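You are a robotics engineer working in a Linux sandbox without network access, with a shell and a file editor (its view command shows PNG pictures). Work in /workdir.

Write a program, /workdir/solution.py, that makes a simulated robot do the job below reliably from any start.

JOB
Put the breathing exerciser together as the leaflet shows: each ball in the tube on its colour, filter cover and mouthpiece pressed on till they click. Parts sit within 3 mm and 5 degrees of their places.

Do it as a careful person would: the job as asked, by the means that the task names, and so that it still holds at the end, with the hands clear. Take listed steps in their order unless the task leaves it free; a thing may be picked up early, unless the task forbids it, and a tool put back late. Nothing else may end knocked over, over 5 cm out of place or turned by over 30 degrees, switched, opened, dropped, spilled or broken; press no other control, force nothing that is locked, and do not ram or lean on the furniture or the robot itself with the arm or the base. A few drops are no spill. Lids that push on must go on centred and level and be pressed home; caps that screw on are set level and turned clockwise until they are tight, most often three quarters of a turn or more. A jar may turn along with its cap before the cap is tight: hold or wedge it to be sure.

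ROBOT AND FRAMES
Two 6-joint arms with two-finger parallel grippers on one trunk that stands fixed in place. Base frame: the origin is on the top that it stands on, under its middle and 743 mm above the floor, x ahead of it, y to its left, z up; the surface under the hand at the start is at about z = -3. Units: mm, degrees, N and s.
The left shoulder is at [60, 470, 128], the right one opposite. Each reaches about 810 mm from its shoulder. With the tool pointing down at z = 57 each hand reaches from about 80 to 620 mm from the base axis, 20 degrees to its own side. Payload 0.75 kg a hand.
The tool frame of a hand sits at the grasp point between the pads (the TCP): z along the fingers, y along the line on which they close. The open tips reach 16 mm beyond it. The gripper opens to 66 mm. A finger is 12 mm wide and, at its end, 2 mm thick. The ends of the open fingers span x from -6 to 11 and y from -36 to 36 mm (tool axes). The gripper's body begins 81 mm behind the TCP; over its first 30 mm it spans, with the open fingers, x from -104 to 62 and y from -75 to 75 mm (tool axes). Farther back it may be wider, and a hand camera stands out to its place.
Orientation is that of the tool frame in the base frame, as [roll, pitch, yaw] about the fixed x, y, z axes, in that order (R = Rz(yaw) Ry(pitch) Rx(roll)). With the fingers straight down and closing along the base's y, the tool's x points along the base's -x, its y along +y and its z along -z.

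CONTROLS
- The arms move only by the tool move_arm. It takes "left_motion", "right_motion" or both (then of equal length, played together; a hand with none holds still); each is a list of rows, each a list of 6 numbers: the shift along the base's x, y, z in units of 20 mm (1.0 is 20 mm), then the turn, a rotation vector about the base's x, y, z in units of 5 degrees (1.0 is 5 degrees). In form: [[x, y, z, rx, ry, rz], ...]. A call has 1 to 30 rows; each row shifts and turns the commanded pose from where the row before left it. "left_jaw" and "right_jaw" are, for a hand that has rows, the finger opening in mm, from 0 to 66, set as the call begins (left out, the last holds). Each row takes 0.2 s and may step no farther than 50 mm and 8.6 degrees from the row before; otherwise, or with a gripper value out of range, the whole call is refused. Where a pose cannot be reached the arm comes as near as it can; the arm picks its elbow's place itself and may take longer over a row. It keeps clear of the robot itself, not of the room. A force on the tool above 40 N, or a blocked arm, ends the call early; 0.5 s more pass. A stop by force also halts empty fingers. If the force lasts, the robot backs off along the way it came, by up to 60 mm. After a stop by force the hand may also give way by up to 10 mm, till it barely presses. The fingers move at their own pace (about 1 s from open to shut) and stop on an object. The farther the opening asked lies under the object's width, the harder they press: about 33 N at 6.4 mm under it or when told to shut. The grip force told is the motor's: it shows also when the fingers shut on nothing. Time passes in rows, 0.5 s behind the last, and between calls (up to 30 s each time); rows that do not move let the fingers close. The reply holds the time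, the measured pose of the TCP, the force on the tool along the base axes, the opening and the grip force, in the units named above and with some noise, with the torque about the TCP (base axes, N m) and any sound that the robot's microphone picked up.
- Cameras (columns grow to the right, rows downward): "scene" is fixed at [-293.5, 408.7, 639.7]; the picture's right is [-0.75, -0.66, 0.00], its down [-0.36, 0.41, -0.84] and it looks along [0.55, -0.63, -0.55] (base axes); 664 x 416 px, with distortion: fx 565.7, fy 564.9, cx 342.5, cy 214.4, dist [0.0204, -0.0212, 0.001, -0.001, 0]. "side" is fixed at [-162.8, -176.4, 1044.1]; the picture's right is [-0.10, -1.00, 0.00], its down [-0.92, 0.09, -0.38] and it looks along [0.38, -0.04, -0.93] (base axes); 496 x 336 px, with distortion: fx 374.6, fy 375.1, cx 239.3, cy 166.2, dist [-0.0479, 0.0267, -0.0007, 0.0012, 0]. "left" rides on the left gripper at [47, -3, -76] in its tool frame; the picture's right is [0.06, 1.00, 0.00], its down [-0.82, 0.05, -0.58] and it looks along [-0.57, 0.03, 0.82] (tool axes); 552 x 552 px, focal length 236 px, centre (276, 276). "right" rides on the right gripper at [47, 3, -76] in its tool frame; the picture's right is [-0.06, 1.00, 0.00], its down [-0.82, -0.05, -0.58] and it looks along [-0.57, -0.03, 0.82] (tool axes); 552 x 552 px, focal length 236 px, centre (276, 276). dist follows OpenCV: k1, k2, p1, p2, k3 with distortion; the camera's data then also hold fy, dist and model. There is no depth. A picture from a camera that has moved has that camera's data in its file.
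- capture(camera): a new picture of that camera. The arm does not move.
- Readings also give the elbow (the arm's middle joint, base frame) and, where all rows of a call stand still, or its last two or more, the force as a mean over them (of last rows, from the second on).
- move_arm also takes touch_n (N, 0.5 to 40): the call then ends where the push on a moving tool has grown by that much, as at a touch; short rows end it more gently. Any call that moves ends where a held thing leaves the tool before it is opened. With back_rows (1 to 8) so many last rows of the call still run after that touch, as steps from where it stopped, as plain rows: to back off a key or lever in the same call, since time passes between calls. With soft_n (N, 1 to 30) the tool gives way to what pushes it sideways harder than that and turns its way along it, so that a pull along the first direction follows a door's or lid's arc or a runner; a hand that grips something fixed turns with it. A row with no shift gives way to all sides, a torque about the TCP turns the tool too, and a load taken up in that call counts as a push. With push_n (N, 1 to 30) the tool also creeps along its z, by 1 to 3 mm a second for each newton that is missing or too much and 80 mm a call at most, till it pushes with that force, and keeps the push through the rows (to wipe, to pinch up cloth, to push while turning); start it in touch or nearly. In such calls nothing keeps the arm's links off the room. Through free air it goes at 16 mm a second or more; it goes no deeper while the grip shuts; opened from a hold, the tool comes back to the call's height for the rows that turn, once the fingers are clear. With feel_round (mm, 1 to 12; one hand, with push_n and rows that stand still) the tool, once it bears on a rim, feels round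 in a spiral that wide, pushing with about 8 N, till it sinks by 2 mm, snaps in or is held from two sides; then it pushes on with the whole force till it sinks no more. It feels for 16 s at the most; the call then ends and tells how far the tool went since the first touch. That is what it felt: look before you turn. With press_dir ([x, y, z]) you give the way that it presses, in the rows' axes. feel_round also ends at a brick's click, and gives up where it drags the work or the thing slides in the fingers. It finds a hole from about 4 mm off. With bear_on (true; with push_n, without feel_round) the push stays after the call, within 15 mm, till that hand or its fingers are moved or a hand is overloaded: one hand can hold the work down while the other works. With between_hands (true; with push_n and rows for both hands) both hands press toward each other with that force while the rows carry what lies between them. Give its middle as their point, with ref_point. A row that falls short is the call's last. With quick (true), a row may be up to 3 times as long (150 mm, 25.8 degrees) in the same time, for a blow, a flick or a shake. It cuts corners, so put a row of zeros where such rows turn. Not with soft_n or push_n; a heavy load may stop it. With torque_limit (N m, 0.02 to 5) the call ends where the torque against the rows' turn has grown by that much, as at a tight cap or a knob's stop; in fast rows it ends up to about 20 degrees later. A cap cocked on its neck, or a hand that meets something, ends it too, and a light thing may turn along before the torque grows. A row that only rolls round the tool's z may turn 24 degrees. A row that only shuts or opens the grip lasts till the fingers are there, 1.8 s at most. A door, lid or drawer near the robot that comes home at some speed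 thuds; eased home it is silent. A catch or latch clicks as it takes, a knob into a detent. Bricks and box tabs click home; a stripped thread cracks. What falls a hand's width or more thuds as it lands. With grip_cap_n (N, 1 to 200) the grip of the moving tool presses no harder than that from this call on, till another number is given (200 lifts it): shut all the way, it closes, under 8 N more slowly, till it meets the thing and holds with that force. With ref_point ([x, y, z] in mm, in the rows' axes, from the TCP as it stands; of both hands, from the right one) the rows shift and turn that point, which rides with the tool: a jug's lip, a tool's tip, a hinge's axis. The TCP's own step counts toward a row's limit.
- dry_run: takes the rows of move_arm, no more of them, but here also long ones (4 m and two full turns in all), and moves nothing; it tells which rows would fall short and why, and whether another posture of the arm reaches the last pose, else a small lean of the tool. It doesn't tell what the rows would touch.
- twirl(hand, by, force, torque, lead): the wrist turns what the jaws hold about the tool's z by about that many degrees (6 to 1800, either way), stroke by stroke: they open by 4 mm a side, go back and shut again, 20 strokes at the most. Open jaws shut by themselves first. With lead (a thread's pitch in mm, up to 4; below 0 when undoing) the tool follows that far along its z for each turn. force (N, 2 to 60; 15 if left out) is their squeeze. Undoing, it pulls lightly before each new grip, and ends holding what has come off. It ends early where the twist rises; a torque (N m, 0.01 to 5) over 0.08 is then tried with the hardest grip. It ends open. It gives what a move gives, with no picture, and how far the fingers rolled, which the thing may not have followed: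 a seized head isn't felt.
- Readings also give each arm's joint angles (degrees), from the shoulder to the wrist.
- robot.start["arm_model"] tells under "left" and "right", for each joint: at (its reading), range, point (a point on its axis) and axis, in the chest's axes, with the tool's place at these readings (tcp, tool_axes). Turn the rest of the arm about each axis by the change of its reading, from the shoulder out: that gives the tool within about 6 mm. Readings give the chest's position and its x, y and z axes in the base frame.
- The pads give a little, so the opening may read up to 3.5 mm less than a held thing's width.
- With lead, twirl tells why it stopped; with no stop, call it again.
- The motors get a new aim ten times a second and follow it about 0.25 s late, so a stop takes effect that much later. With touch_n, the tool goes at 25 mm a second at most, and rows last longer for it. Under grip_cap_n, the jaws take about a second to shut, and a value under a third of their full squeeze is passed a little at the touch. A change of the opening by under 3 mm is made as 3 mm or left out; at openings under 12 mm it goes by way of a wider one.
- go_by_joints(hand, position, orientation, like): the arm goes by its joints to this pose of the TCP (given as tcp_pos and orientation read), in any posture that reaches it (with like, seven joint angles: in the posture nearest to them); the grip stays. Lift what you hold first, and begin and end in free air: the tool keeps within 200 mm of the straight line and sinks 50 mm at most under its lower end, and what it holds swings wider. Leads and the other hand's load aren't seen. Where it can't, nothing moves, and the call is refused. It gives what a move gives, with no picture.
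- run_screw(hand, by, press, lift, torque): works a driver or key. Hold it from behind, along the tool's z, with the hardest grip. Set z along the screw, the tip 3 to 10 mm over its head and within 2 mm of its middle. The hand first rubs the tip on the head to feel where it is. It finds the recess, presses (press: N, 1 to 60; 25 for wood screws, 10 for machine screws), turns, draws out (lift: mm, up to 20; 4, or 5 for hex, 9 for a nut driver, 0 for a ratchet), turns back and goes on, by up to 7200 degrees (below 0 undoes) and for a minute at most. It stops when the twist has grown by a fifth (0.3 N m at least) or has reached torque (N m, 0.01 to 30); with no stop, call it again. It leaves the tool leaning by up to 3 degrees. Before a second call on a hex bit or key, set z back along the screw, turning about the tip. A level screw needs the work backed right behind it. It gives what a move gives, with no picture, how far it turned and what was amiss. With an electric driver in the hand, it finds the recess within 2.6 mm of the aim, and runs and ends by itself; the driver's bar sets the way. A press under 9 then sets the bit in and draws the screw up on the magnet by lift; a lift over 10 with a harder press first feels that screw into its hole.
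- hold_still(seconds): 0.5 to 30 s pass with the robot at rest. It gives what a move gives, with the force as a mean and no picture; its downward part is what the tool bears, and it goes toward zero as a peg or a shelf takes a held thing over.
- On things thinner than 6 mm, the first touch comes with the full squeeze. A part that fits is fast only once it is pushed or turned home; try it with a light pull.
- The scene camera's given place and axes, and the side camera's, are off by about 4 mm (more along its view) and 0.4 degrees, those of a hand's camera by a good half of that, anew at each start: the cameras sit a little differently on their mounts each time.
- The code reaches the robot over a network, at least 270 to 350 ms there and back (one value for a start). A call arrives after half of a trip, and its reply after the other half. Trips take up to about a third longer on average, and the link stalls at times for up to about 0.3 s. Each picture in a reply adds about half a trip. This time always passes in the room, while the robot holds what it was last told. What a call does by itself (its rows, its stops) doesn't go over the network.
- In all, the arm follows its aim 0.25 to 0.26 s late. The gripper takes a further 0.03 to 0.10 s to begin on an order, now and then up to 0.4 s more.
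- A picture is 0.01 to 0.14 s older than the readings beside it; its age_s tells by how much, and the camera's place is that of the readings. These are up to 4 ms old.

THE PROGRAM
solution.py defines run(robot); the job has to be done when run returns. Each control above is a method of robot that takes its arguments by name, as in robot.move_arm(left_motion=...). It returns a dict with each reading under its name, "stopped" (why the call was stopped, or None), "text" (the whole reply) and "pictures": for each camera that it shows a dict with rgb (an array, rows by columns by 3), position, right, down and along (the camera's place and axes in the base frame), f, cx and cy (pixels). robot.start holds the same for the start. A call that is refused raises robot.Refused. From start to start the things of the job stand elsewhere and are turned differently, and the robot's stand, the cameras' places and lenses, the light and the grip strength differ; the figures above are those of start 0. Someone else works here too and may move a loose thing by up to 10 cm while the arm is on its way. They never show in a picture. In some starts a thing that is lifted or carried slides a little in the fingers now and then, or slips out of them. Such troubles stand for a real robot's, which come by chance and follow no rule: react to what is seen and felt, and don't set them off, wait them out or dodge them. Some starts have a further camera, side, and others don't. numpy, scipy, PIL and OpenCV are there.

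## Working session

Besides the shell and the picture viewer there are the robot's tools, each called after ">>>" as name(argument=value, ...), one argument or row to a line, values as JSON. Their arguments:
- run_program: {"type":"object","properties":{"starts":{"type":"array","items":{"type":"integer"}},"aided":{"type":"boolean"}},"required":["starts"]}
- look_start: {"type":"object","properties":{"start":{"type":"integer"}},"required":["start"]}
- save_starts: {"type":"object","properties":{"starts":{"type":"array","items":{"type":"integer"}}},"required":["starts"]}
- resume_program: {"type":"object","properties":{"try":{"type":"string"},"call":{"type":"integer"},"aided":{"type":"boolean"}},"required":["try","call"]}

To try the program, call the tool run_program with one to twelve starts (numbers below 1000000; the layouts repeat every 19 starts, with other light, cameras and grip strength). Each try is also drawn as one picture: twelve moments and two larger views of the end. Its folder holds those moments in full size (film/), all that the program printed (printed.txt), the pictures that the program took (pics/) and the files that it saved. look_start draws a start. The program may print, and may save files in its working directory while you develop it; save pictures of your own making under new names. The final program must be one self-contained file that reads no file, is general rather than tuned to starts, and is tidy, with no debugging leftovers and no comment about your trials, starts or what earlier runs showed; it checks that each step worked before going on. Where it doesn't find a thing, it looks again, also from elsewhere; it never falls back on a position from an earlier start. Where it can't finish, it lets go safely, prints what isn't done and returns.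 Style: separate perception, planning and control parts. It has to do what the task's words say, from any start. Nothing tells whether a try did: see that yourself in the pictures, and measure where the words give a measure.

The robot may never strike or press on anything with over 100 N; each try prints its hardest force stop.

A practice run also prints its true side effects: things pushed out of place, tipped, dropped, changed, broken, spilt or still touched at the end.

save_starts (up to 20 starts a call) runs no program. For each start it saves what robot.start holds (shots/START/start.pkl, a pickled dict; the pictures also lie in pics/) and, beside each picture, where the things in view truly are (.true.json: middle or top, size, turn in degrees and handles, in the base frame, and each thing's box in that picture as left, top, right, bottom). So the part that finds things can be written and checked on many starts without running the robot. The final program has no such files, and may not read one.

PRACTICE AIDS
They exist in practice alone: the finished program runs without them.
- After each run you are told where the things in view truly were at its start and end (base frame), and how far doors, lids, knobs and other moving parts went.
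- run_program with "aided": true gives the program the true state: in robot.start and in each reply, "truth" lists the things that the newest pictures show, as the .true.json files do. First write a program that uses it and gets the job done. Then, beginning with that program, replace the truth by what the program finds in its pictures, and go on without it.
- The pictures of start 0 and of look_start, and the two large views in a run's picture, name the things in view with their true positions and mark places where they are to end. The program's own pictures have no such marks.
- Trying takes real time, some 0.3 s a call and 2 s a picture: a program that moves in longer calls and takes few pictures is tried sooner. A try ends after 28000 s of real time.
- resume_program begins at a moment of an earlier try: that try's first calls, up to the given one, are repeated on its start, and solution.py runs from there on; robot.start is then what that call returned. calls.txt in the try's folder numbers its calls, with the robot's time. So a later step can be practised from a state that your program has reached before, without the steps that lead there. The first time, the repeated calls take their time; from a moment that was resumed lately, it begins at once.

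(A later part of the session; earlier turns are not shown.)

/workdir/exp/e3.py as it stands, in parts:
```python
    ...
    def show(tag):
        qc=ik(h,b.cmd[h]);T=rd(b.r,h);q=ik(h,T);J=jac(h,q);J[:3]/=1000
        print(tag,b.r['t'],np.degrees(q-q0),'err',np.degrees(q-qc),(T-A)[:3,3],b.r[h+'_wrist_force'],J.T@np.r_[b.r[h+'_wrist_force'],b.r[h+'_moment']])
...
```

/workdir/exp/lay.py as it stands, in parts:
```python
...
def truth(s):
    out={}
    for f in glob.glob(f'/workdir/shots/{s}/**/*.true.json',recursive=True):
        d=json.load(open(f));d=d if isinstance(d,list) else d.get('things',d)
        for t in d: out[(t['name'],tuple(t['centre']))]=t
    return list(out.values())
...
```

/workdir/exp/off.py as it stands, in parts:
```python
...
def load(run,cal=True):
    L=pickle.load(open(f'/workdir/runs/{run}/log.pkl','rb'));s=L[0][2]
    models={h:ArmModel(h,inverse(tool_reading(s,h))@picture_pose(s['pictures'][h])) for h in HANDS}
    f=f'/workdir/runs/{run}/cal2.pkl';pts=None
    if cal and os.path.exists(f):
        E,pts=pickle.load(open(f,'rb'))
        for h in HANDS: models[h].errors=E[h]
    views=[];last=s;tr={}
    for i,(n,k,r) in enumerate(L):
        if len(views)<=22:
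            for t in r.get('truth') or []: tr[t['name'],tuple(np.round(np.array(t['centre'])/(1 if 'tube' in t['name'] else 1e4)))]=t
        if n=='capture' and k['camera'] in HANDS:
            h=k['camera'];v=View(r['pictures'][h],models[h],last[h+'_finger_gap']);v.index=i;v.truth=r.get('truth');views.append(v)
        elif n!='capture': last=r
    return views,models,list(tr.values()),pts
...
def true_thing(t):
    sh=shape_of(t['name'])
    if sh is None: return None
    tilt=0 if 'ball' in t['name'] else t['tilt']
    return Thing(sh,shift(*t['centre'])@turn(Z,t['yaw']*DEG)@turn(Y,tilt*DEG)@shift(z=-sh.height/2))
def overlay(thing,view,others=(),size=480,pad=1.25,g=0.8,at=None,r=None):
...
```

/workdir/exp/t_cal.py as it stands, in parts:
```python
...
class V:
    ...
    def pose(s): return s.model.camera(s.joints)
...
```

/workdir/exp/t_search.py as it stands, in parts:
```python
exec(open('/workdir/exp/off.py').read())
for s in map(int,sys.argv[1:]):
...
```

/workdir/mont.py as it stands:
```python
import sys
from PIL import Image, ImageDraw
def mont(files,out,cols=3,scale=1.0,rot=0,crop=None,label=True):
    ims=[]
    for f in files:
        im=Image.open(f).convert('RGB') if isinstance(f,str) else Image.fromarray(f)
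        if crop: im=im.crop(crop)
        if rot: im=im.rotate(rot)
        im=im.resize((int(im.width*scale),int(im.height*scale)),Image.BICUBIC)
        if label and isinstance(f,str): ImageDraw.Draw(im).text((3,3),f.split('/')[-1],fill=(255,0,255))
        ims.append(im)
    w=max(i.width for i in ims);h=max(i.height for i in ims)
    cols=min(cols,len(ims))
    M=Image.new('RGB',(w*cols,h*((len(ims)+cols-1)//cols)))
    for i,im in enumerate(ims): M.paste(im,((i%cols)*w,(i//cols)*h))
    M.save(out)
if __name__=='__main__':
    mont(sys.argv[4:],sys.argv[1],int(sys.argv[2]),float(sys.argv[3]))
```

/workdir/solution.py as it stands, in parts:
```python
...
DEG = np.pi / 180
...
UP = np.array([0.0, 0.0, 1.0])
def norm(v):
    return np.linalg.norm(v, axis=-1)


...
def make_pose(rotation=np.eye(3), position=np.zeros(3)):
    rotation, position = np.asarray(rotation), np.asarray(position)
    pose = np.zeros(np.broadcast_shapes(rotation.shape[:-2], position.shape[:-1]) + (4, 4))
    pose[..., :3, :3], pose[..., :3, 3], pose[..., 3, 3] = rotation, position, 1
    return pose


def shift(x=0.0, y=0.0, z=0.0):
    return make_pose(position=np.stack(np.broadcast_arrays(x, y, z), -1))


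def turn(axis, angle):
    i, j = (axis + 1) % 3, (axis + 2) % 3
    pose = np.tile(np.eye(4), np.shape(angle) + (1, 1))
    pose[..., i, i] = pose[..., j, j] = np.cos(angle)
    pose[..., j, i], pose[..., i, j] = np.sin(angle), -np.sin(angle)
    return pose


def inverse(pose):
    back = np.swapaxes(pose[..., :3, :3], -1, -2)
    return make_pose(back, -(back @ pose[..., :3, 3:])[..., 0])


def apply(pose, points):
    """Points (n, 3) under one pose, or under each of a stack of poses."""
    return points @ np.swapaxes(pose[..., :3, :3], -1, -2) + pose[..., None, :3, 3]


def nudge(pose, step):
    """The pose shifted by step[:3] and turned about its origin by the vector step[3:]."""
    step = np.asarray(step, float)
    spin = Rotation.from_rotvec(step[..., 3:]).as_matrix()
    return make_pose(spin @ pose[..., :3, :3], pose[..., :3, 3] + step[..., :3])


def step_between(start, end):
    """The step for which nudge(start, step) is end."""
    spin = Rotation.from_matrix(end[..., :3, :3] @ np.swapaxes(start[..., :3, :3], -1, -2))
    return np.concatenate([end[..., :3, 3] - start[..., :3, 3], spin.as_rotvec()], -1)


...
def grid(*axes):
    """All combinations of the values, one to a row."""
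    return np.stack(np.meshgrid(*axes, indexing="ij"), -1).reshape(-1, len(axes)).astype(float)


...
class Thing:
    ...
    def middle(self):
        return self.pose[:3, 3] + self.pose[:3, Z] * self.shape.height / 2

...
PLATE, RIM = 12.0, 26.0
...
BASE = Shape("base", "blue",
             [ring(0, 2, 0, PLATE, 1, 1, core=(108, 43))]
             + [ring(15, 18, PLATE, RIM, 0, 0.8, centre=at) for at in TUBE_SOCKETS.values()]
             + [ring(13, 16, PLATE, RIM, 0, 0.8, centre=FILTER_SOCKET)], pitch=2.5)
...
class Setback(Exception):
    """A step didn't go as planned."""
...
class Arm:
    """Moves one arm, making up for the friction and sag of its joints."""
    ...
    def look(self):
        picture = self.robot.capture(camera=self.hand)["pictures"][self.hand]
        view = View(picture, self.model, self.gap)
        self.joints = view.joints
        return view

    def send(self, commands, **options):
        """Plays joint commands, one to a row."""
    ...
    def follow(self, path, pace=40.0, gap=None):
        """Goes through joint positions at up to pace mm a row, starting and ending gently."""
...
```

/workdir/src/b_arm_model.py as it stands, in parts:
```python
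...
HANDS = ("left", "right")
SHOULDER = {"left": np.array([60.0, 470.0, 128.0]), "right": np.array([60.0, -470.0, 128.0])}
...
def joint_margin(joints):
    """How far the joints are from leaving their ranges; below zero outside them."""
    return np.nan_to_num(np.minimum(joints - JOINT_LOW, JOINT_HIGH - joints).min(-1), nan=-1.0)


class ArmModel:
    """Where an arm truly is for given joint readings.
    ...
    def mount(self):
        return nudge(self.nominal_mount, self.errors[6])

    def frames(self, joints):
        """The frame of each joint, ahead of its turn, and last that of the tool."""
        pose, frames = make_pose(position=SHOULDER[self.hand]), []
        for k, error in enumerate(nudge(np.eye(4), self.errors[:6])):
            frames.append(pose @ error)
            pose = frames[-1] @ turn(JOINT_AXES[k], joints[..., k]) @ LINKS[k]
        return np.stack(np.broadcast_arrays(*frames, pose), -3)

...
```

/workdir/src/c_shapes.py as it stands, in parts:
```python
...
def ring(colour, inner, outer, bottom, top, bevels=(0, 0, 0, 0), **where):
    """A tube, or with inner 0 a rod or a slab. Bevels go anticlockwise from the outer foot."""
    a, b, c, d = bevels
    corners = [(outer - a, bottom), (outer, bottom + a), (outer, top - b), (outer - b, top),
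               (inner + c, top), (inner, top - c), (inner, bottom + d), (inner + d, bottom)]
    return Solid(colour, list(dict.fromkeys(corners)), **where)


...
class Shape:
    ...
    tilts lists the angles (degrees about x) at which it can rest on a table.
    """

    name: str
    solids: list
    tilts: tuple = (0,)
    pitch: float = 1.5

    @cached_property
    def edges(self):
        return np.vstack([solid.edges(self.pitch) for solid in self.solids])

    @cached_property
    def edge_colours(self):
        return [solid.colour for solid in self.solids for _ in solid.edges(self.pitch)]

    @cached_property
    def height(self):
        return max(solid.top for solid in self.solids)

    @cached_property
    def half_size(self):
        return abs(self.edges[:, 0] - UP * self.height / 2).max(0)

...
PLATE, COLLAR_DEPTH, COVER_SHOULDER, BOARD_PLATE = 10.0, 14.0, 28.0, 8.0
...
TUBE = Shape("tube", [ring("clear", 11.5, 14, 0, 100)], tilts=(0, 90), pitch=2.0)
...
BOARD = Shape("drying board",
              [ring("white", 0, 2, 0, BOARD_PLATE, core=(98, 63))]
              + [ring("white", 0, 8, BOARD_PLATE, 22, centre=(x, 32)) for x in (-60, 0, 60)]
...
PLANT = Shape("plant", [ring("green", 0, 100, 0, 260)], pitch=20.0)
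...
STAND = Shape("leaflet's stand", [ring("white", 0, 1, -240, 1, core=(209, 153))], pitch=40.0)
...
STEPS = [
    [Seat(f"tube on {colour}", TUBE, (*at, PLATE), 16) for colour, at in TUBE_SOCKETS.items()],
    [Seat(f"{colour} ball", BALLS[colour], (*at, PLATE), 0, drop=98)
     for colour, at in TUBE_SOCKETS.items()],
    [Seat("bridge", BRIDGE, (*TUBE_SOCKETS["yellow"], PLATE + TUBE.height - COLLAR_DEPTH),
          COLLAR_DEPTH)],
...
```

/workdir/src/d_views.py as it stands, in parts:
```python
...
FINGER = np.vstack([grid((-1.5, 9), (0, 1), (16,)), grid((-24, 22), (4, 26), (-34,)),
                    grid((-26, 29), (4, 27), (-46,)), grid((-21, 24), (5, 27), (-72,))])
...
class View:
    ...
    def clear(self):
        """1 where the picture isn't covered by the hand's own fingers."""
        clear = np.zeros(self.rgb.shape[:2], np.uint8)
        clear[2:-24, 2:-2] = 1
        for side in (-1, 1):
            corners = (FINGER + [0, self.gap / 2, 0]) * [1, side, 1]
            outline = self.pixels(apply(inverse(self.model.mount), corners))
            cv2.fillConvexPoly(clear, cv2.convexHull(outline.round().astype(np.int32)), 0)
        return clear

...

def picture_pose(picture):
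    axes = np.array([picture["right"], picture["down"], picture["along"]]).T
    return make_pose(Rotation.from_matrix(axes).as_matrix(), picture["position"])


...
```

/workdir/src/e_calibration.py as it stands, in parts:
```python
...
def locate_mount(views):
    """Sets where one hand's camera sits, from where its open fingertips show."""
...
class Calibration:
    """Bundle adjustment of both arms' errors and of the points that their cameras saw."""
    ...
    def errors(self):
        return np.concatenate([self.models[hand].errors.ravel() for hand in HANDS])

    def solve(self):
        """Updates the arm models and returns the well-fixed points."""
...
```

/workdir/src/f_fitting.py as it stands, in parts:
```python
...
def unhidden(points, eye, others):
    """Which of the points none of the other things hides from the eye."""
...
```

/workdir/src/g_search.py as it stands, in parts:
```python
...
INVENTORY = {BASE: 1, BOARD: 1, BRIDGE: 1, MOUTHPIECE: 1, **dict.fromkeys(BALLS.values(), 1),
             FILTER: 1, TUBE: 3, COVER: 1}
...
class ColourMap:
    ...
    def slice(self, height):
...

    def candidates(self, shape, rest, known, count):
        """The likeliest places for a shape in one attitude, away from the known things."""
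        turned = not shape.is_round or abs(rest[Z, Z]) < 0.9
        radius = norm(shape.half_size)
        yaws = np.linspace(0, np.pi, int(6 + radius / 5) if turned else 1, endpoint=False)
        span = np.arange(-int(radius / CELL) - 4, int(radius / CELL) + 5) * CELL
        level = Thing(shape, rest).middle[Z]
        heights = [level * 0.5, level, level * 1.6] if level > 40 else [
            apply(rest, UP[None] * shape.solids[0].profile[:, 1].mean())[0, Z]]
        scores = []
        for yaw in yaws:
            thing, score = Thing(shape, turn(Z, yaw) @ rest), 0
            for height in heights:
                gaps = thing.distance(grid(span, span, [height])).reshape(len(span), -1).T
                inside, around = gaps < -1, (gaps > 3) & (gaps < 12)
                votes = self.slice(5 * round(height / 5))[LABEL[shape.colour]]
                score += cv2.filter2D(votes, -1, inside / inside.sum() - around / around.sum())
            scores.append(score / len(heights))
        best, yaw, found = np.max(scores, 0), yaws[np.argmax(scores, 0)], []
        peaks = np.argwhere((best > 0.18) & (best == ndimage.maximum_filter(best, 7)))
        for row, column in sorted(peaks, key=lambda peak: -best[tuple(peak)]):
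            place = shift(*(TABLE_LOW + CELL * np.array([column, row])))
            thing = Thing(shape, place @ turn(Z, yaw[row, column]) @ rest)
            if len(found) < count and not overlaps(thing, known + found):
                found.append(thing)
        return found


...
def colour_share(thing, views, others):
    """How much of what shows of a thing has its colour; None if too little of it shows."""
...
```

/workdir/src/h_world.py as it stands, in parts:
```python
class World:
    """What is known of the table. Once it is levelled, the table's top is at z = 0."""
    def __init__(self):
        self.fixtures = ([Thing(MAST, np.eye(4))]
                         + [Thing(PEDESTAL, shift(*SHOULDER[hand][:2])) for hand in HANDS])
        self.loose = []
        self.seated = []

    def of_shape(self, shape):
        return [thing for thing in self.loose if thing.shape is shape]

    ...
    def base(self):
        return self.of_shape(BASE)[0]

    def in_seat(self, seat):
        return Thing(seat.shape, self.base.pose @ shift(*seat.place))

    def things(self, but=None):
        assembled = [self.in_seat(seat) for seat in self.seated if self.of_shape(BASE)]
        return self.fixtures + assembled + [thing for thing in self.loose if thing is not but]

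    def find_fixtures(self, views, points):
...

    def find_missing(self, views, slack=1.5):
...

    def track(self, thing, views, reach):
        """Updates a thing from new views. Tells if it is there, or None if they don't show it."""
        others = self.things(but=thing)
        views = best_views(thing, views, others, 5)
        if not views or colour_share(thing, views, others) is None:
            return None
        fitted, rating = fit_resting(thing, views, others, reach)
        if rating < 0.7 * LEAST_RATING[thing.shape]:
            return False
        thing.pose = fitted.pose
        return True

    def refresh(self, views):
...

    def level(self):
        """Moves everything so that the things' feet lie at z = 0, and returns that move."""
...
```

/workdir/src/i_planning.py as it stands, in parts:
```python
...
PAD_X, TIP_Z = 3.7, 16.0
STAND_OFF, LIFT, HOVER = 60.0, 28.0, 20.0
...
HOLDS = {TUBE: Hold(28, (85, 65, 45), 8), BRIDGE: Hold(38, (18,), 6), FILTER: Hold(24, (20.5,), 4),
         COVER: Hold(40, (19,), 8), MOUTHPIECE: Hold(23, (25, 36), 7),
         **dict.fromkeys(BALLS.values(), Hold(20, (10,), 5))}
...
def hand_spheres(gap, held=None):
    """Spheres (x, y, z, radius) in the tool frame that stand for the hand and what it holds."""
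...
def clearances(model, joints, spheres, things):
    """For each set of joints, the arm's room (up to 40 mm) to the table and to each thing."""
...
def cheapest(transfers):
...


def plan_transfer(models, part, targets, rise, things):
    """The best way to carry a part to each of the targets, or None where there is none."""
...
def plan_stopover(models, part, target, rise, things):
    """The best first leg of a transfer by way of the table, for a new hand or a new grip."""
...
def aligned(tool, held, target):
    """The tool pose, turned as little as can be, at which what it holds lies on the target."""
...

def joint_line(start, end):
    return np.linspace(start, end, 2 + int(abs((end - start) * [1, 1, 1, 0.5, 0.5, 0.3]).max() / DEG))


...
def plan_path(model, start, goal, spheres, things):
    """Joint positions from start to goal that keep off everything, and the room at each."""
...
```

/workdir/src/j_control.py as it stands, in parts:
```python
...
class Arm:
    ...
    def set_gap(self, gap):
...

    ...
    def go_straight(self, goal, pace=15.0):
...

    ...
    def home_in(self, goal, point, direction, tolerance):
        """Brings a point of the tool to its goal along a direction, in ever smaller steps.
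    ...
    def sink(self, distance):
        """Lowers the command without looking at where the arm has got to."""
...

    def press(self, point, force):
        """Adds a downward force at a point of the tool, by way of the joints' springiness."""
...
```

```bash
cd /workdir && cat > src/k_job.py <<'E'
# ======================================================================================
# The job
# ======================================================================================

# Where the right hand looks round from, and mirrored the left: x, y, z, then in degrees the
# tool's yaw, its lean and the heading of that lean. A hand waits at the first while idle.
SURVEY = [(260, -470, 300, 0, 0, 0), (250, -400, 170, 100, 20, -20), (330, -540, 300, 70, 20, -90),
          (480, -470, 300, 130, 20, 10), (480, -330, 300, -40, 20, 90), (440, -170, 300, 20, 25, 30),
          (320, -280, 400, 60, 35, 50), (330, -150, 300, 120, 30, -10), (220, -170, 300, -10, 20, 130),
          (240, -60, 170, 20, 15, 100), (220, -230, 180, 70, 0, 0)]


def survey_poses(hand):
    side = 1 if hand == "right" else -1
    x, y, z, yaw, lean, heading = (np.array(SURVEY) * [1, side, 1, side * DEG, DEG, side * DEG]).T
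    return (shift(x, y, z) @ turn(Z, heading) @ turn(Y, -lean) @ turn(Z, yaw - heading)
            @ turn(Y, np.pi))


class Job:
    def __init__(self, robot):
        self.arms = {hand: Arm(robot, hand) for hand in HANDS}
        self.models = {hand: arm.model for hand, arm in self.arms.items()}
        self.world = World()

    # ---- Looking

    def survey(self):
        """Looks over the table with both hands, calibrates them and finds everything."""
        tours = {hand: self.models[hand].joints(survey_poses(hand)) for hand in HANDS}
        for hand, arm in self.arms.items():
            drawn_in = np.r_[arm.joints[0], tours[hand][0, 1:]]
            arm.follow(np.vstack([joint_line(arm.joints, drawn_in),
                                  joint_line(drawn_in, tours[hand][0])]))
        views = []
        for hand in HANDS[::-1]:
            arm = self.arms[hand]
            for joints in np.roll(tours[hand], -1, 0):
                arm.follow(joint_line(arm.joints, joints))
                views.append(arm.look())
            locate_mount(views[-len(SURVEY):])
        self.understand(views)

    def understand(self, views):
        self.world.find_fixtures(views, Calibration(views, self.models).solve())
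        self.world.find_missing(views, slack=5)
        move = self.world.level()
        for model in self.models.values():
            model.move_by(move)
        for view in views:
            view.locate()
        self.world.refresh(views)

    def look_round(self, place):
        """Looks at a place from several sides and brings the world up to date there."""
        arm = self.take_turn("left" if place[Y] > 0 else "right")
        views = []
        for tool in lookouts(arm.model, place, self.world.things()):
            self.travel(arm, tool)
            views.append(arm.look())
        self.world.refresh(views)

    def look_everywhere(self):
        views = []
        for hand in HANDS:
            arm = self.take_turn(hand)
            for tool in survey_poses(hand):
                self.travel(arm, tool)
                views.append(arm.look())
        self.world.refresh(views)

    def locate(self, thing, views, reach):
        if not self.world.track(thing, views, reach):
            raise Setback(f"the {thing.shape.name} isn't where it was")

    def measure_grip(self, arm, view):
        tool, shape = arm.tool, arm.held.shape
        pads = tool @ shift(PAD_X, 0, TIP_Z - HOLDS[shape].lead)
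        seen, support = fit(Thing(shape, tool @ arm.held.pose), [view], [2, 0.3, 2, 1, 3, 1], 4,
                            frame=pads)
        if support > 0.4:
            arm.held = Thing(shape, inverse(tool) @ seen.pose)

    # ---- Moving

    def travel(self, arm, tool):
        goal = arm.model.joints(tool)
        plan = joint_margin(goal) > -9 * DEG and plan_path(
            arm.model, arm.joints, goal, hand_spheres(arm.gap, arm.held), self.world.things())
        if not plan:
            raise Setback("there is no free way")
        path, rooms = plan
        arm.follow(path, np.clip(1.1 * ndimage.minimum_filter1d(rooms, 7), 12, 40))

    def park(self, arm):
        waiting = survey_poses(arm.hand)[0]
        if norm(arm.tool[:3, 3] - waiting[:3, 3]) > 60:
            self.travel(arm, waiting)

    def take_turn(self, hand):
        """The arm of that hand, once the other one is out of its way."""
        self.park(self.arms[HANDS[1 - HANDS.index(hand)]])
        return self.arms[hand]

    # ---- Handling parts

    def pick(self, arm, transfer):
        part, hold = transfer.part, HOLDS[transfer.part.shape]
        self.travel(arm, transfer.pick @ shift(z=-STAND_OFF))
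        arm.set_gap(hold.opening)
        views = [arm.look()]
        self.locate(part, views, 10)
        arm.go_straight(aligned(transfer.pick, transfer.held, part) @ shift(z=-32))
        views.append(arm.look())
        self.locate(part, views[1:], 4)
        grasp = aligned(transfer.pick, transfer.held, part)
        arm.home_in(grasp, (PAD_X, 0, TIP_Z), grasp[:3, Z], 1.0)
        arm.set_gap(hold.width - 9)
        self.world.loose.remove(part)
        arm.held = transfer.held
        if not -4.5 < arm.gap - hold.width < 3:
            raise Setback(f"the fingers missed the {part.shape.name}")
        arm.go_straight(shift(z=LIFT) @ arm.tool, pace=8)
        self.measure_grip(arm, arm.look())

    def let_go(self, arm):
        arm.set_gap(HOLDS[arm.held.shape].opening)
        arm.held = None
        arm.go_straight(arm.tool @ shift(z=-STAND_OFF), pace=10)

    def lower(self, arm, target):
        """Lowers the held part until it bears on something. Returns how far it is from home."""
        def height():
            return Thing(arm.held.shape, arm.tool @ arm.held.pose).middle[Z] - target.middle[Z]

        aim = height()
        while height() - aim < 1.8 and aim > -4:
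            step = np.clip(0.4 * aim, 1.5, 3)
            arm.sink(step)
            aim -= step
        return height()

    def set_down(self, arm, transfer):
        goal = aligned(transfer.place, arm.held, transfer.target)
        self.travel(arm, shift(z=LIFT) @ goal)
        self.measure_grip(arm, arm.look())
        goal = aligned(goal, arm.held, transfer.target)
        arm.home_in(shift(z=2) @ goal, arm.held.pose[:3, 3], -UP, 2.0)
        self.lower(arm, transfer.target)
        self.world.loose.append(transfer.target)
        self.let_go(arm)

    def install(self, arm, transfer, seat):
        def above(height):
            return shift(z=height + seat.depth + seat.drop) @ aligned(
                transfer.place, arm.held, self.world.in_seat(seat))

        self.travel(arm, base_lookout(arm, above(HOVER), self.world))
        view = arm.look()
        self.measure_grip(arm, view)
        self.world.in_hand = [Thing(seat.shape, arm.tool @ arm.held.pose)]
        self.locate(self.world.base, [view], 6)
        self.world.in_hand = []
        arm.go_straight(above(HOVER - 6), pace=12)
        view = arm.look()
        self.measure_grip(arm, view)
        arm.home_in(above(1), arm.held.pose[:3, 3], -UP, 1.2 if seat.drop else 0.6)
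        if not seat.drop:
            arm.clicked = False
            short = self.lower(arm, self.world.in_seat(seat))
            print(seat.name, "short", short)
            if seat.clicks:
                for _ in range(7):
                    if not arm.clicked:
                        arm.press(arm.held.pose[:3, 3], 4)
            arm.send([arm.joints + arm.bias])
        self.world.seated.append(seat)
        self.let_go(arm)
        arm.look()

    def advance(self, seats):
        """Makes the easiest move toward filling one of the seats."""
        choices = [(part, seat) for seat in seats for part in self.world.of_shape(seat.shape)]
        if not choices or not self.world.of_shape(BASE):
            self.look_everywhere()
            return
        direct, indirect = {}, []
        for part, seat in choices:
            target = Thing(seat.shape, shift(z=seat.drop) @ self.world.in_seat(seat).pose)
            direct[seat, part] = plan_transfer(self.models, part, [target], seat.depth + HOVER,
                                               self.world.things(but=part))[0]
        best = cheapest(direct.values())
        if not best or best.cost > 7:
            for part, seat in choices[:len(self.world.of_shape(choices[0][1].shape))]:
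                target = Thing(seat.shape, shift(z=seat.drop) @ self.world.in_seat(seat).pose)
                indirect.append(plan_stopover(self.models, part, target, seat.depth + HOVER,
                                              self.world.things(but=part)))
        transfer = cheapest([best] + indirect)
        if not transfer:
            raise Setback("there is no way to grip the " + seats[0].shape.name)
        arm = self.take_turn(transfer.hand)
        self.pick(arm, transfer)
        if transfer is best:
            self.install(arm, transfer, next(key[0] for key in direct if direct[key] is best))
        else:
            self.set_down(arm, transfer)

    def assemble(self):
        self.survey()
        for step in STEPS:
            for _ in range(5 * len(step)):
                seats = [seat for seat in step if seat not in self.world.seated]
                if not seats:
                    break
                try:
                    self.advance(seats)
                except Setback as setback:
                    print("setback", setback)
                    if any(arm.held for arm in self.arms.values()):
                        return
                    arm = max(self.arms.values(), key=lambda arm: -arm.tool[Z, 3])
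                    self.look_round(apply(arm.tool, np.array([(0, 0, 70.0)]))[0])


def run(robot):
    Job(robot).assemble()
E
python - <<'E'
p='/workdir/src/b_arm_model.py';s=open(p).read()
s=s.replace('''    def frames(self''','''    def move_by(self, move):
        shoulder = make_pose(position=SHOULDER[self.hand])
        self.errors[0] = step_between(shoulder, move @ nudge(shoulder, self.errors[0]))

    def frames(self''');open(p,'w').write(s)
p='/workdir/src/h_world.py';s=open(p).read()
s=s.replace('''        self.seated = []
''','''        self.seated = []
        self.in_hand = []
''').replace("others = self.things(but=thing)\n","others = self.things(but=thing) + self.in_hand\n");open(p,'w').write(s)
p='/workdir/src/i_planning.py';s=open(p).read()
s=s.replace('''def joint_line(''','''def shown_share(model, tool, gap, points, others):
    """The share of the points that the hand's camera would see from a tool pose."""
    camera = tool @ model.mount
    local = apply(inverse(camera), points)
    shown = (abs(local[:, :2]) < 1.05 * local[:, Z:]).all(1) & unhidden(points, camera[:3, 3], others)
    slopes = local[:, :2] / np.maximum(local[:, Z:], 1)
    for outline in finger_outlines(model, gap):
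        shown &= [cv2.pointPolygonTest(outline, slope, False) < 0 for slope in slopes]
    return shown.mean()


def have_room(model, tools, spheres, things, room):
    """Those of the tool poses that the arm reaches with that much room."""
    joints = model.joints(tools)
    good = joint_margin(joints) > 0
    good[good] = clearances(model, joints[good], spheres, things).min(1) > room
    return tools[good]


def base_lookout(arm, hover, world):
    """A tool pose near hover from which the base shows best past the held part."""
    offsets = grid((-45, 0, 45), (-45, 0, 45), (5,))
    tools = have_room(arm.model, make_pose(position=offsets) @ hover,
                      hand_spheres(arm.gap, arm.held), world.things(), 10)
    points = apply(world.base.pose, grid(np.linspace(-105, 105, 8), (-40, 8, 40), (PLATE,)))

    def worth(tool):
        others = world.things(but=world.base) + [Thing(arm.held.shape, tool @ arm.held.pose)]
        return (min(shown_share(arm.model, tool, arm.gap, points, others), 0.45)
                - 0.002 * norm(tool[:3, 3] - hover[:3, 3]))

    return max([hover, *tools], key=worth)


def lookouts(model, place, things, count=5):
    """Tool poses, well apart, from which a place and its surroundings show."""
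    x, y, z, yaw = grid(np.arange(-240, 241, 80), np.arange(-240, 241, 80), (270, 340, 400),
                        np.arange(0, 360, 45) * DEG).T
    place = place * [1, 1, 0]
    eyes = place + np.c_[x, y, z]
    heading, lean = np.arctan2(-y, -x), np.arctan2(np.hypot(x, y), z)
    tools = (make_pose(position=eyes) @ turn(Z, heading) @ turn(Y, -lean) @ turn(Z, yaw - heading)
             @ turn(Y, np.pi + 8 * DEG) @ shift(*-model.mount[:3, 3]))
    tools = have_room(model, tools, hand_spheres(66), things, 30)
    joints, chosen = model.joints(tools), []
    strain = 40 * (abs(joints[:, 3]) + abs(joints[:, 5])) + 0.3 * norm(tools[:, :2, 3] - place[:2])
    apart = np.full(len(tools), 200.0)
    for _ in range(min(count, len(tools))):
        chosen.append(tools[np.argmax(apart - strain)])
        apart = np.minimum(apart, norm(tools[:, :2, 3] - chosen[-1][:2, 3]))
    return chosen


def joint_line(''');open(p,'w').write(s)
p='/workdir/src/d_views.py';s=open(p).read()
a=s.index('        for side in (-1, 1):');b=s.index('        return clear')
s=s[:a]+'''        for outline in finger_outlines(self.model, self.gap):
            cv2.fillConvexPoly(clear, np.int32(np.round(outline * self.lens[0, 0] + self.lens[:2, 2])), 0)
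'''+s[b:]
s=s.replace('''def picture_pose''','''def finger_outlines(model, gap):
    """What each finger covers of its hand's picture, at a focal length of 1."""
    for side in (-1, 1):
        corners = apply(inverse(model.mount), (FINGER + [0, gap / 2, 0]) * [1, side, 1])
        yield cv2.convexHull(np.float32(corners[:, :2] / np.maximum(corners[:, Z:], 1)))


def picture_pose''');open(p,'w').write(s)
E
cat > exp/dev.py <<'E'


# ---------------- dev only
import pickle as _pk, time as _time, traceback as _tb
np.set_printoptions(suppress=True,linewidth=220,precision=1)
_L=None;_R=None
def _log(*a): print(f'[{len(_R.log)-1:3d} {_R.t:5.0f}]',*a,file=_L,flush=True)
class Rec:
    def __init__(s,robot): s.robot=robot;s.start=robot.start;s.Refused=robot.Refused;s.log=[('start',{},robot.start)];s.t=0;s.notes=[]
    def __getattr__(s,n):
        def f(**k):
            r=getattr(s.robot,n)(**k);s.t=r.get('t',s.t)
            q=dict(r);q['pictures']={c:{**p,'rgb':cv2.imencode('.png',p['rgb'])[1]} for c,p in r.get('pictures',{}).items()};s.log.append((n,k,q))
            if n!='capture':
                x=[l for l in r['text'].splitlines() if not l.startswith(('left_','right_','chest','t:'))]
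                if r.get('stopped') or any(w in r['text'].lower() for w in('sound','heard','click','thud','micro')): _log('  TEXT',x)
            return r
        return f
def _wrap(owner,name,post):
    f=getattr(owner,name) if owner else globals()[name]
    def g(*a,**k):
        t=_time.process_time();n=len(_R.log)
        r=f(*a,**k);post(r,_time.process_time()-t,len(_R.log)-n,*a,**k);return r
    setattr(owner,name,g) if owner else globals().__setitem__(name,g)
_D6=np.array([1,1,1,DEG,DEG,DEG])
def _tilt(T): return round(float(np.arccos(np.clip(-T[2,2],-1,1))/DEG))
def _home(r,t,n,arm,goal,point,d,tol): _log('  home_in',n,step_between(goal@shift(*point),arm.tool@shift(*point))/_D6)
_wrap(Arm,'home_in',_home)
def _sink(r,t,n,arm,*a): _log('    sink/press',np.round(a[-1],1),(arm.tool@arm.held.pose)[:3,3] if arm.held else arm.tool[:3,3],'F',arm.force,'gap',arm.gap)
_wrap(Arm,'sink',_sink);_wrap(Arm,'press',_sink)
_wrap(Arm,'set_gap',lambda r,t,n,arm,g,**k:_log('  gap',g,arm.gap,arm.reply[arm.hand+'_grasp_force']))
_wrap(Job,'travel',lambda r,t,n,j,arm,T,*a:_log('  travel',arm.hand,T[:3,3],'err',step_between(T,arm.tool)/_D6,f'{t:.1f}s'))
_wrap(World,'refresh',lambda r,t,n,w,*a,**k:_log('refresh',f'{t:.1f}s',*[f'{x.shape.name}{x.middle}t{180-_tilt(x.pose)}' for x in w.loose]))
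_fit0=fit
def fit(thing,views,spread,reach,others=(),frame=None):
    r=_fit0(thing,views,spread,reach,others,frame)
    if len(views)<=2:
        _log('  fit',thing.shape.name,'held' if frame is not None else '',r[0].middle,'d',r[0].middle-thing.middle,step_between(thing.pose,r[0].pose)[3:]/DEG,f'{r[1]:.2f}')
        _R.notes.append(dict(shape=thing.shape.name,p0=thing.pose.copy(),p1=r[0].pose.copy(),views=[v.index for v in views],spread=spread,reach=reach,others=[(o.shape.name,o.pose.copy()) for o in others],frame=frame,sup=r[1]))
    return r
def _look(r,t,n,arm): r.index=len(_R.log)-1
_wrap(Arm,'look',_look)
_pick0=Job.pick
def _pick(j,arm,tr):
    _log('PICK',tr.part.shape.name,tr.hand,f'cost {tr.cost:.1f}',tr.part.middle,'->',tr.target.middle,'tilt',_tilt(tr.pick),_tilt(tr.place),'held',tr.held.pose[:3,3]);return _pick0(j,arm,tr)
Job.pick=_pick
def _sb(s,*a): Exception.__init__(s,*a);_log('SETBACK',*a)
Setback.__init__=_sb
_init0=Job.__init__
def _init(j,robot): _R.job=j;_init0(j,robot)
Job.__init__=_init
_run0=run
def run(robot):
    global _L,_R
    _L=open('dev.txt','w');_R=Rec(robot)
    try: _run0(_R)
    except Exception: print(_tb.format_exc()[-700:]);_log(_tb.format_exc())
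    finally:
        _pk.dump(_R.log,open('log.pkl','wb'));_pk.dump(({h:m.errors for h,m in _R.job.models.items()},_R.notes),open('cal2.pkl','wb'));_log('END cpu',_time.process_time())
E
cat > build.sh <<'E'
#!/bin/bash
cd /workdir; cat src/*.py > solution.py; [ "$1" = final ] || cat exp/dev.py >> solution.py; python -m py_compile solution.py && wc -l solution.py
E
chmod +x build.sh; ./build.sh
python - <<'E'
p='/workdir/exp/off.py';s=open(p).read()
s=s.replace("            h=k['camera'];v=","            h=k['camera'];P=r['pictures'][h]\n            if P['rgb'].ndim<3: P['rgb']=cv2.imdecode(P['rgb'],1)\n            v=")
open(p,'w').write(s)
E
cat > exp/t_world.py <<'E'
exec(open('/workdir/exp/off.py').read())
for s in map(int,sys.argv[1:]):
    views,models,tr,pts=load(f'007_start{s}',False);t0=time.time()
    locate_mount(views[:11]);locate_mount(views[11:22])
    j=Job.__new__(Job);j.models=models;j.world=World();j.understand(views);w=j.world
    TT=[x for x in map(true_thing,tr) if x];A=[];B=[];N=[]
    for x in w.loose:
        c=[y.middle for y in TT if y.shape is x.shape]
        if c: A.append(x.middle);B.append(min(c,key=lambda m:norm(m-x.middle)));N.append(x.shape.name)
    A=np.array(A);B=np.array(B);R=Rotation.align_vectors(B-B.mean(0),A-A.mean(0))[0];e=R.apply(A-A.mean(0))-B+B.mean(0)
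    print(s,len(w.loose),len(w.fixtures),f'{time.time()-t0:.0f}s rot',R.as_rotvec()/DEG,'rms',e.std(0),'worst',N[norm(e).argmax()],e[norm(e).argmax()],'low',np.array([x.lowest for x in w.loose]).round(1),flush=True)
    pickle.dump(({h:(m.nominal_mount,m.errors) for h,m in models.items()},[(x.shape.name,x.pose) for x in w.loose],[(x.shape.name,x.pose) for x in w.fixtures]),open(f'/workdir/tmp/world{s}.pkl','wb'))
E
python exp/t_world.py 0 1 2 3 4 5 > tmp/o1 2>&1 & python exp/t_world.py 6 7 8 9 10 11 > tmp/o2 2>&1; wait; cat tmp/o1 tmp/o2
```

```text
1730 solution.py
0 12 5 22s rot [0.02 0.44 4.44] rms [ 67.46 155.04   1.63] worst tube [ 219.11 -513.57   -2.75] low [ 0.  -1.9 -3.9  0.8  0.7  0.7  0.2  0.1 -0.6  0.  -0.7  0.4]
1 12 5 20s rot [ 0.01 -0.04 -0.85] rms [0.56 1.37 0.4 ] worst tube [ 0.69 -2.32 -0.31] low [-0.2 -0.8 -0.6  0.3  0.3  0.4  1.2 -0.   0.1 -0.3 -0.1 -0.2]
2 12 5 19s rot [ 0.01 -0.1  -0.38] rms [0.51 0.57 0.74] worst drying board [-0.33 -0.87 -1.73] low [ 0.1 -2.9 -0.5  0.1  0.4  0.4  0.6 -0.3 -0.7 -0.5 -0.3  1.2]
3 11 5 18s rot [ 0.01 -0.02 -0.66] rms [0.4  0.87 0.58] worst mouthpiece [0.48 1.99 0.9 ] low [-1.5 -1.   0.4  1.9  0.9  0.5 -0.4 -0.   0.2  0.  -0.2]
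4 12 5 20s rot [ 0.02 -0.07 -0.17] rms [0.43 0.45 0.53] worst tube [ 0.85  1.03 -0.34] low [-0.1 -1.6 -0.6  0.8  0.7 -0.2  0.4 -0.1  0.5 -0.2  0.3  0.3]
5 12 5 19s rot [-0.    0.11 -0.17] rms [0.3  0.45 0.52] worst tube [0.07 0.18 0.96] low [-0.4 -1.2 -0.5  0.1  0.2 -0.4  0.2  0.1  8.7  9.3 -0.1  0.9]
6 12 5 20s rot [ 0.02 -0.    0.1 ] rms [0.52 0.59 0.86] worst tube [ 1.19 -0.49 -1.62] low [-0.2 -1.6 -1.   0.6  0.1  0.6  8.8 -0.2 -1.9  1.2 -0.3  0.3]
7 12 4 21s rot [0.02 0.01 0.17] rms [0.36 0.5  0.47] worst tube [ 0.81 -1.07 -0.17] low [ 0.3 -1.3 -0.4  0.3 -0.  -0.   0.3 -0.3  8.3 -0.2 -0.1  0.7]
8 12 5 18s rot [0.03 0.09 0.64] rms [0.38 0.72 0.54] worst drying board [ 0.38  0.7  -1.04] low [ 0.2 -1.4 -0.3  1.1 -0.  -0.3  0.3 -0.   8.3 -0.3 -0.3  1. ]
9 12 5 19s rot [ 0.09 -0.04  0.16] rms [0.31 0.28 0.63] worst drying board [ 0.45  0.23 -1.02] low [-0.7 -2.2 -0.8  1.   0.6 -0.   0.3  0.1 -0.9  0.1 -0.2  0.7]
10 12 5 18s rot [-0.    0.08 -0.25] rms [0.33 0.88 0.72] worst drying board [ 0.21 -1.23 -1.75] low [-0.2 -2.2 -0.5  0.9  0.8  0.   0.4 -0.6 -0.2  0.7 -0.2  1. ]
11 12 5 21s rot [-0.07  0.05 -0.06] rms [0.43 0.61 0.6 ] worst yellow ball [-0.5  -1.43  0.14] low [-0.3 -0.9 -1.4  0.2 -0.1  0.3  0.2 -0.1  0.9 -0.2  1.2  0.1]
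```

```bash
cd /workdir && cat > exp/t_x.py <<'E'
exec(open('/workdir/exp/off.py').read())
fr=fit_resting;ims=[]
def fit_resting(thing,views,others,reach,slack=1.):
    r=fr(thing,views,others,reach,slack)
    if thing.shape is SH and r[1]>0.1: print(reach,slack,thing.middle,r[0].middle,r[0].pose[2,2].round(1),np.arctan2(*r[0].pose[1::-1,0])//DEG,round(r[1],2),colour_share(r[0],views,others));ims.append(overlay(r[0],views[0],others,size=300))
    return r
for s,SH in((0,TUBE),(3,BASE)):
    views,models,tr,pts=load(f'007_start{s}',False);t0=time.time()
    locate_mount(views[:11]);locate_mount(views[11:22])
    j=Job.__new__(Job);j.models=models;j.world=World();j.understand(views);w=j.world
mont(ims,'tmp/a.png',6,1)
E
python exp/t_x.py
```

```text
9 5 [321.  75.  50.] [321.06  76.63  47.75] 1.0 28.0 0.48 0.8222222222222222
9 5 [219. 102.  50.] [217.62 103.68  47.2 ] 1.0 6.0 0.39 0.6222222222222222
9 5 [ 384. -123.   50.] [ 379.99 -120.79   50.72] 1.0 -1.0 0.15 0.6138059701492538
9 5 [ 168. -414.   50.] [ 163.61 -414.66   52.04] 1.0 2.0 0.1 0.3562753036437247
9 5 [ 387.   -153.     13.96] [ 389.7  -153.53   11.91] 0.0 2.0 0.65 0.9981481481481482
9 5 [324.    87.    13.96] [318.69  90.5   18.25] -0.0 10.0 0.1 0.4357976653696498
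9 5 [ 579.   -744.     13.96] [ 582.08 -736.85   15.67] -0.0 166.0 0.46 0.8636363636363636
6 1.0 [ 389.75 -153.55   13.96] [ 389.77 -153.57   13.4 ] -0.0 2.0 0.65 0.9981481481481482
6 1.0 [321.26  76.55  50.  ] [321.11  76.05  50.07] 1.0 53.0 0.47 0.8314814814814815
6 1.0 [ 582.14 -736.88   13.96] [ 583.58 -737.13   13.3 ] -0.0 167.0 0.39 0.8015873015873016
9 5 [ 228. -153.   13.] [ 228.43 -151.92   10.56] 1.0 143.0 0.28 0.6616231086657497
9 5 [ 228. -153.   13.] [ 228.83 -151.78   11.64] 1.0 -37.0 0.41 0.6675862068965517
6 1.0 [ 228.81 -151.8    13.  ] [ 228.82 -151.8    12.04] 1.0 -37.0 0.41 0.6652892561983471
```

View /workdir/tmp/a.png

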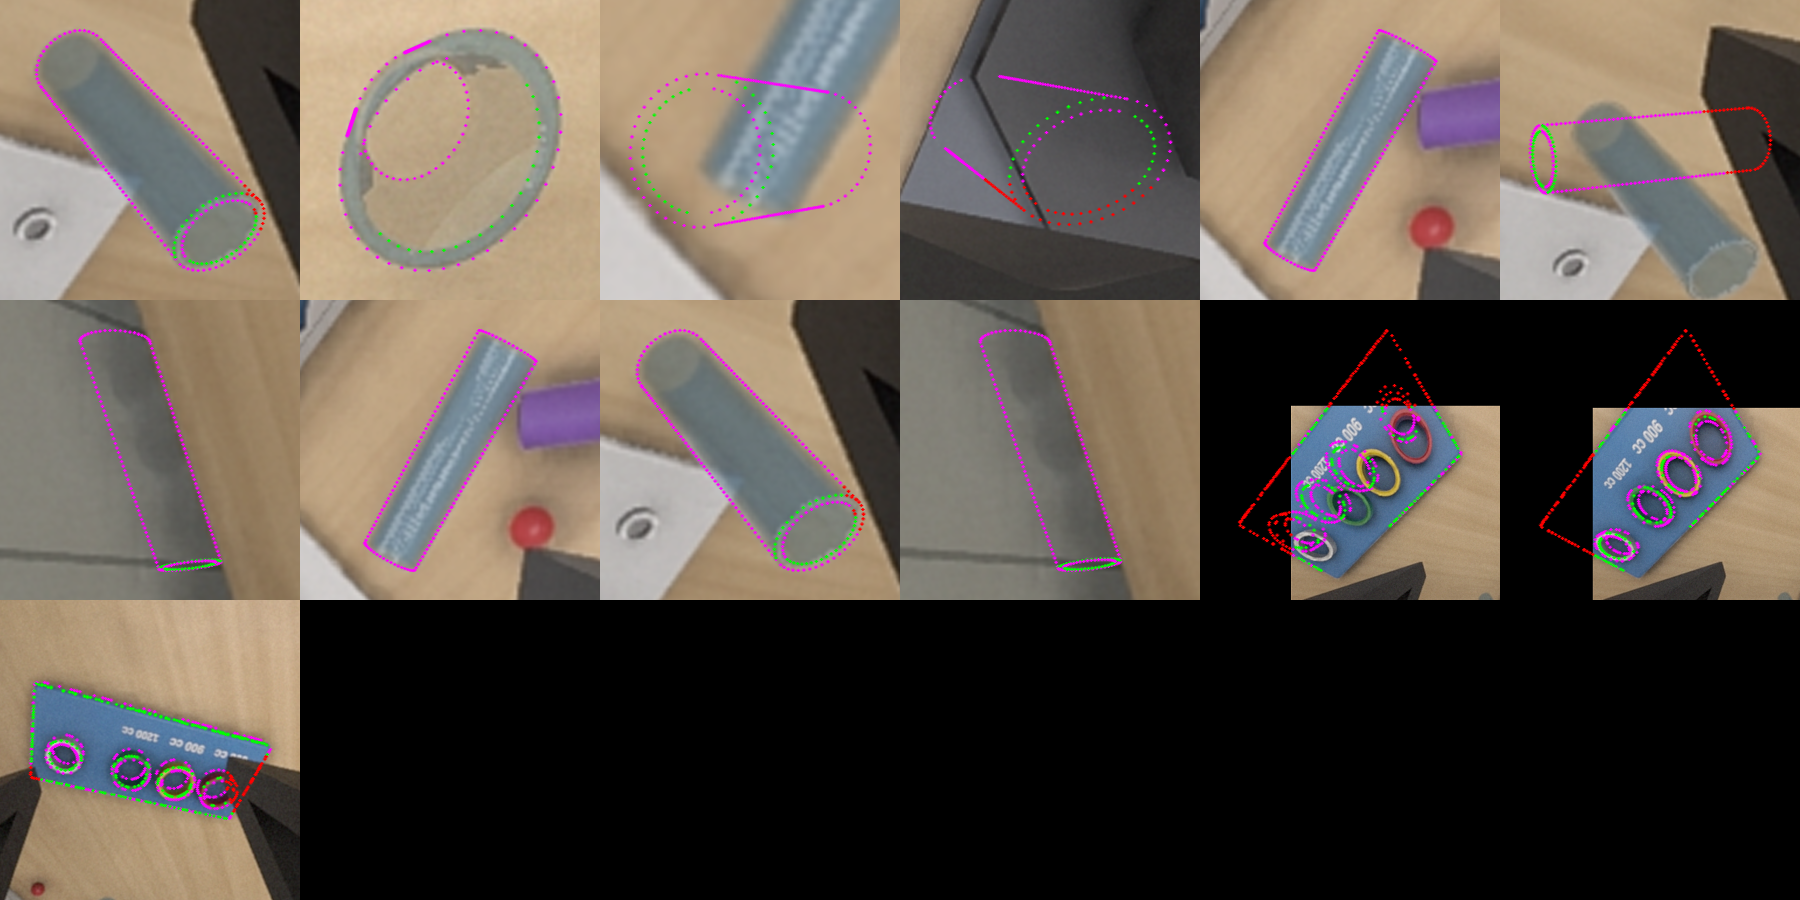

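```bash
cd /workdir && python - <<'E'
p='/workdir/src/g_search.py';s=open(p).read()
s=s.replace('''    def candidates(self''','''    @cached_property
    def table(self):
        """True where there is wood on opposite sides."""
        wood = np.uint8(self.slice(0)[LABEL["wood"]] > 0.5)
        return cv2.morphologyEx(wood, cv2.MORPH_CLOSE, np.ones((1, 90))) | cv2.morphologyEx(
            wood, cv2.MORPH_CLOSE, np.ones((90, 1))) > 0

    def candidates(self''')
s=s.replace('''        return cv2.morphologyEx(wood, cv2.MORPH_CLOSE, np.ones((1, 90))) | cv2.morphologyEx(
            wood, cv2.MORPH_CLOSE, np.ones((90, 1))) > 0
''','''        patches = cv2.findContours(cv2.erode(wood, np.ones((3, 3))), cv2.RETR_EXTERNAL,
                                   cv2.CHAIN_APPROX_SIMPLE)[0]
        patches = [patch for patch in patches if cv2.contourArea(patch) > 1000]
        return cv2.fillConvexPoly(0 * wood, cv2.convexHull(np.vstack(patches)), 1) if patches else wood
''').replace("True where there is wood on opposite sides.","1 within the outline of the wooden top.")
s=s.replace("np.max(scores, 0), yaws[","np.max(scores, 0) * self.table, yaws[")
s=s.replace("self.slice(5 * round(height / 5))","self.slice(5 * round(height / 5 + 0.6))")
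open(p,'w').write(s)
p='/workdir/src/c_shapes.py';s=open(p).read()
s=s.replace('ring("white", 0, 2, 0, BOARD_PLATE, core=(98, 63))','ring("white", 0, 2, 0, BOARD_PLATE, (0, 1.2, 0, 0), core=(98, 63))')
open(p,'w').write(s)
p='/workdir/exp/t_world.py';s=open(p).read()
s=s.replace(",flush=True",",[k.name for k,n in INVENTORY.items() if len(w.of_shape(k))<n],flush=True")
open(p,'w').write(s)
E
python exp/t_world.py 0 > tmp/o1 2>&1 & python exp/t_world.py 3 > tmp/o2 2>&1; wait; cat tmp/o1 tmp/o2
cat > exp/t_plan.py <<'E'
exec(open('/workdir/exp/off.py').read())
sys.path.insert(0,'/workdir/exp');from lay import truth
def true_world(s):
    w=World();tr=truth(s);z0=[t for t in tr if 'base' in t['name']][0]['foot_top_z'][0]
    for t in tr:
        x=true_thing(t)
        if x: x.pose=shift(z=-z0)@x.pose;w.loose.append(x)
        P=shift(*t['centre'][:2])@turn(Z,t['yaw']*DEG)
        if 'leaf' in t['name']: w.fixtures.append(Thing(STAND,P@shift(y=-96)@turn(X,60*DEG)@shift(y=157)))
        if 'pot' in t['name']: w.fixtures.append(Thing(PLANT,P))
    return w
class Fake(Job):
    def __init__(j,s):
        j.world=true_world(s);j.models={h:ArmModel(h) for h in HANDS};j.out=[]
    def take_turn(j,h): return h
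    def look_everywhere(j): raise Setback('missing')
    def pick(j,h,t):
        m=j.models[h];q0=m.joints(survey_poses(h)[0]);H=HOLDS[t.part.shape]
        a=plan_path(m,q0,m.joints(t.pick@shift(z=-STAND_OFF)),hand_spheres(H.opening),j.world.things())
        j.world.loose.remove(t.part)
        b=plan_path(m,m.joints(shift(z=LIFT)@t.pick),m.joints(shift(z=34 if t.target.pose[2,3]<100 else 20)@t.place),hand_spheres(H.width,t.held),j.world.things())
        j.out.append(f"{t.part.shape.name[-4:]}{h[0].upper()}{t.cost:.1f}({np.arccos(min(1,-t.pick[2,2]))/DEG:.0f},{np.arccos(min(1,-t.place[2,2]))/DEG:.0f})"+('' if a else '!A')+('' if b else '!B'))
    def install(j,h,t,seat): j.world.seated.append(seat)
    def set_down(j,h,t): j.world.loose.append(t.target);j.out[-1]+='>'
if __name__=='__main__':
  for s in map(int,sys.argv[1:]):
    j=Fake(s);t0=time.time()
    for step in STEPS:
        for _ in range(3*len(step)):
            seats=[x for x in step if x not in j.world.seated]
            if not seats: break
            try: j.advance(seats)
            except Setback as e: j.out.append(f'[{e}]');j.world.seated.append(seats[0])
    print(s,f'{time.time()-t0:.0f}s',*j.out,flush=True)
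E
timeout 280 python exp/t_plan.py 0 1 2 3 > tmp/o1 2>&1 & timeout 280 python exp/t_plan.py 6 10 13 > tmp/o2 2>&1; wait; cat tmp/o1 tmp/o2
```

```text
0 12 5 20s rot [-0.17 -0.03  0.  ] rms [0.47 1.53 0.95] worst bridge [-0.78 -4.89 -2.07] low [ 0.2 -0.6 -3.6  0.8  0.7  0.7  0.1  0.1 -0.6 -0.1 -0.2  0.5] []
3 11 5 19s rot [ 0.02 -0.09 -0.66] rms [0.41 0.84 0.57] worst mouthpiece [0.46 1.96 1.05] low [-1.5 -0.   0.3  2.4  0.6  0.3 -0.4 -0.3 -0.   0.2  0. ] ['green ball']
0 19s tubeR0.5(20,20) tubeR0.6(20,20) tubeR5.0(20,70) ballR1.6(0,0) ballR1.6(0,0) ballR2.7(30,0) idgeR1.1(0,0) lterR1.8(10,10) overR1.8(20,20) ieceR3.5(23,70)
1 13s tubeL0.3(10,10) tubeL0.5(10,10) tubeL0.6(10,10) ballL1.7(0,10) ballL1.8(0,10) ballR1.9(10,0) idgeR1.0(10,10) lterR1.7(10,10) overR1.8(20,20) ieceR2.9(33,60)
2 15s tubeR0.3(10,10) tubeL0.6(20,20) tubeR0.9(20,20) ballR1.9(10,0) ballL2.0(0,20) ballL2.5(10,20) idgeR0.9(0,0) lterR1.9(10,10) overR1.9(20,20) ieceR6.3(20,80)
3 15s tubeL0.5(20,20) tubeR0.7(20,20) tubeL1.5(20,20) ballR1.8(10,0) ballL2.3(0,30) ballL2.5(0,30) idgeR1.0(0,0) lterR1.7(10,10) overR1.7(20,20) ieceR3.2(33,60)
6 18s tubeL0.6(20,20) tubeL0.9(30,30) tubeL3.2(20,70) ballL2.2(0,20) ballL2.2(0,30) ballL2.2(0,30) idgeR1.2(20,20) lterR2.7(0,0)> lterL1.7(10,10) overR2.5(0,0)> overL1.6(20,20) ieceR3.8(53,40)> ieceL1.1(20,20)
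10 23s tubeL0.3(10,10) tubeL0.7(20,20) tubeL4.0(10,80)> tubeR0.4(0,0) ballL1.7(0,10) ballR1.8(10,0) ballL2.2(0,30) idgeR1.0(0,0) lterR1.7(10,10) overR1.7(10,10) ieceR3.0(43,50)
13 16s tubeR0.5(20,20) tubeL0.6(20,20) tubeR3.2(50,40) ballL2.0(0,20) ballL2.5(0,40) ballL2.7(10,30) idgeR1.3(0,0) lterR1.7(10,10) overR1.7(10,10) ieceR3.7(43,50)
```

```bash
cd /workdir && ./build.sh
```

```text
1739 solution.py
```

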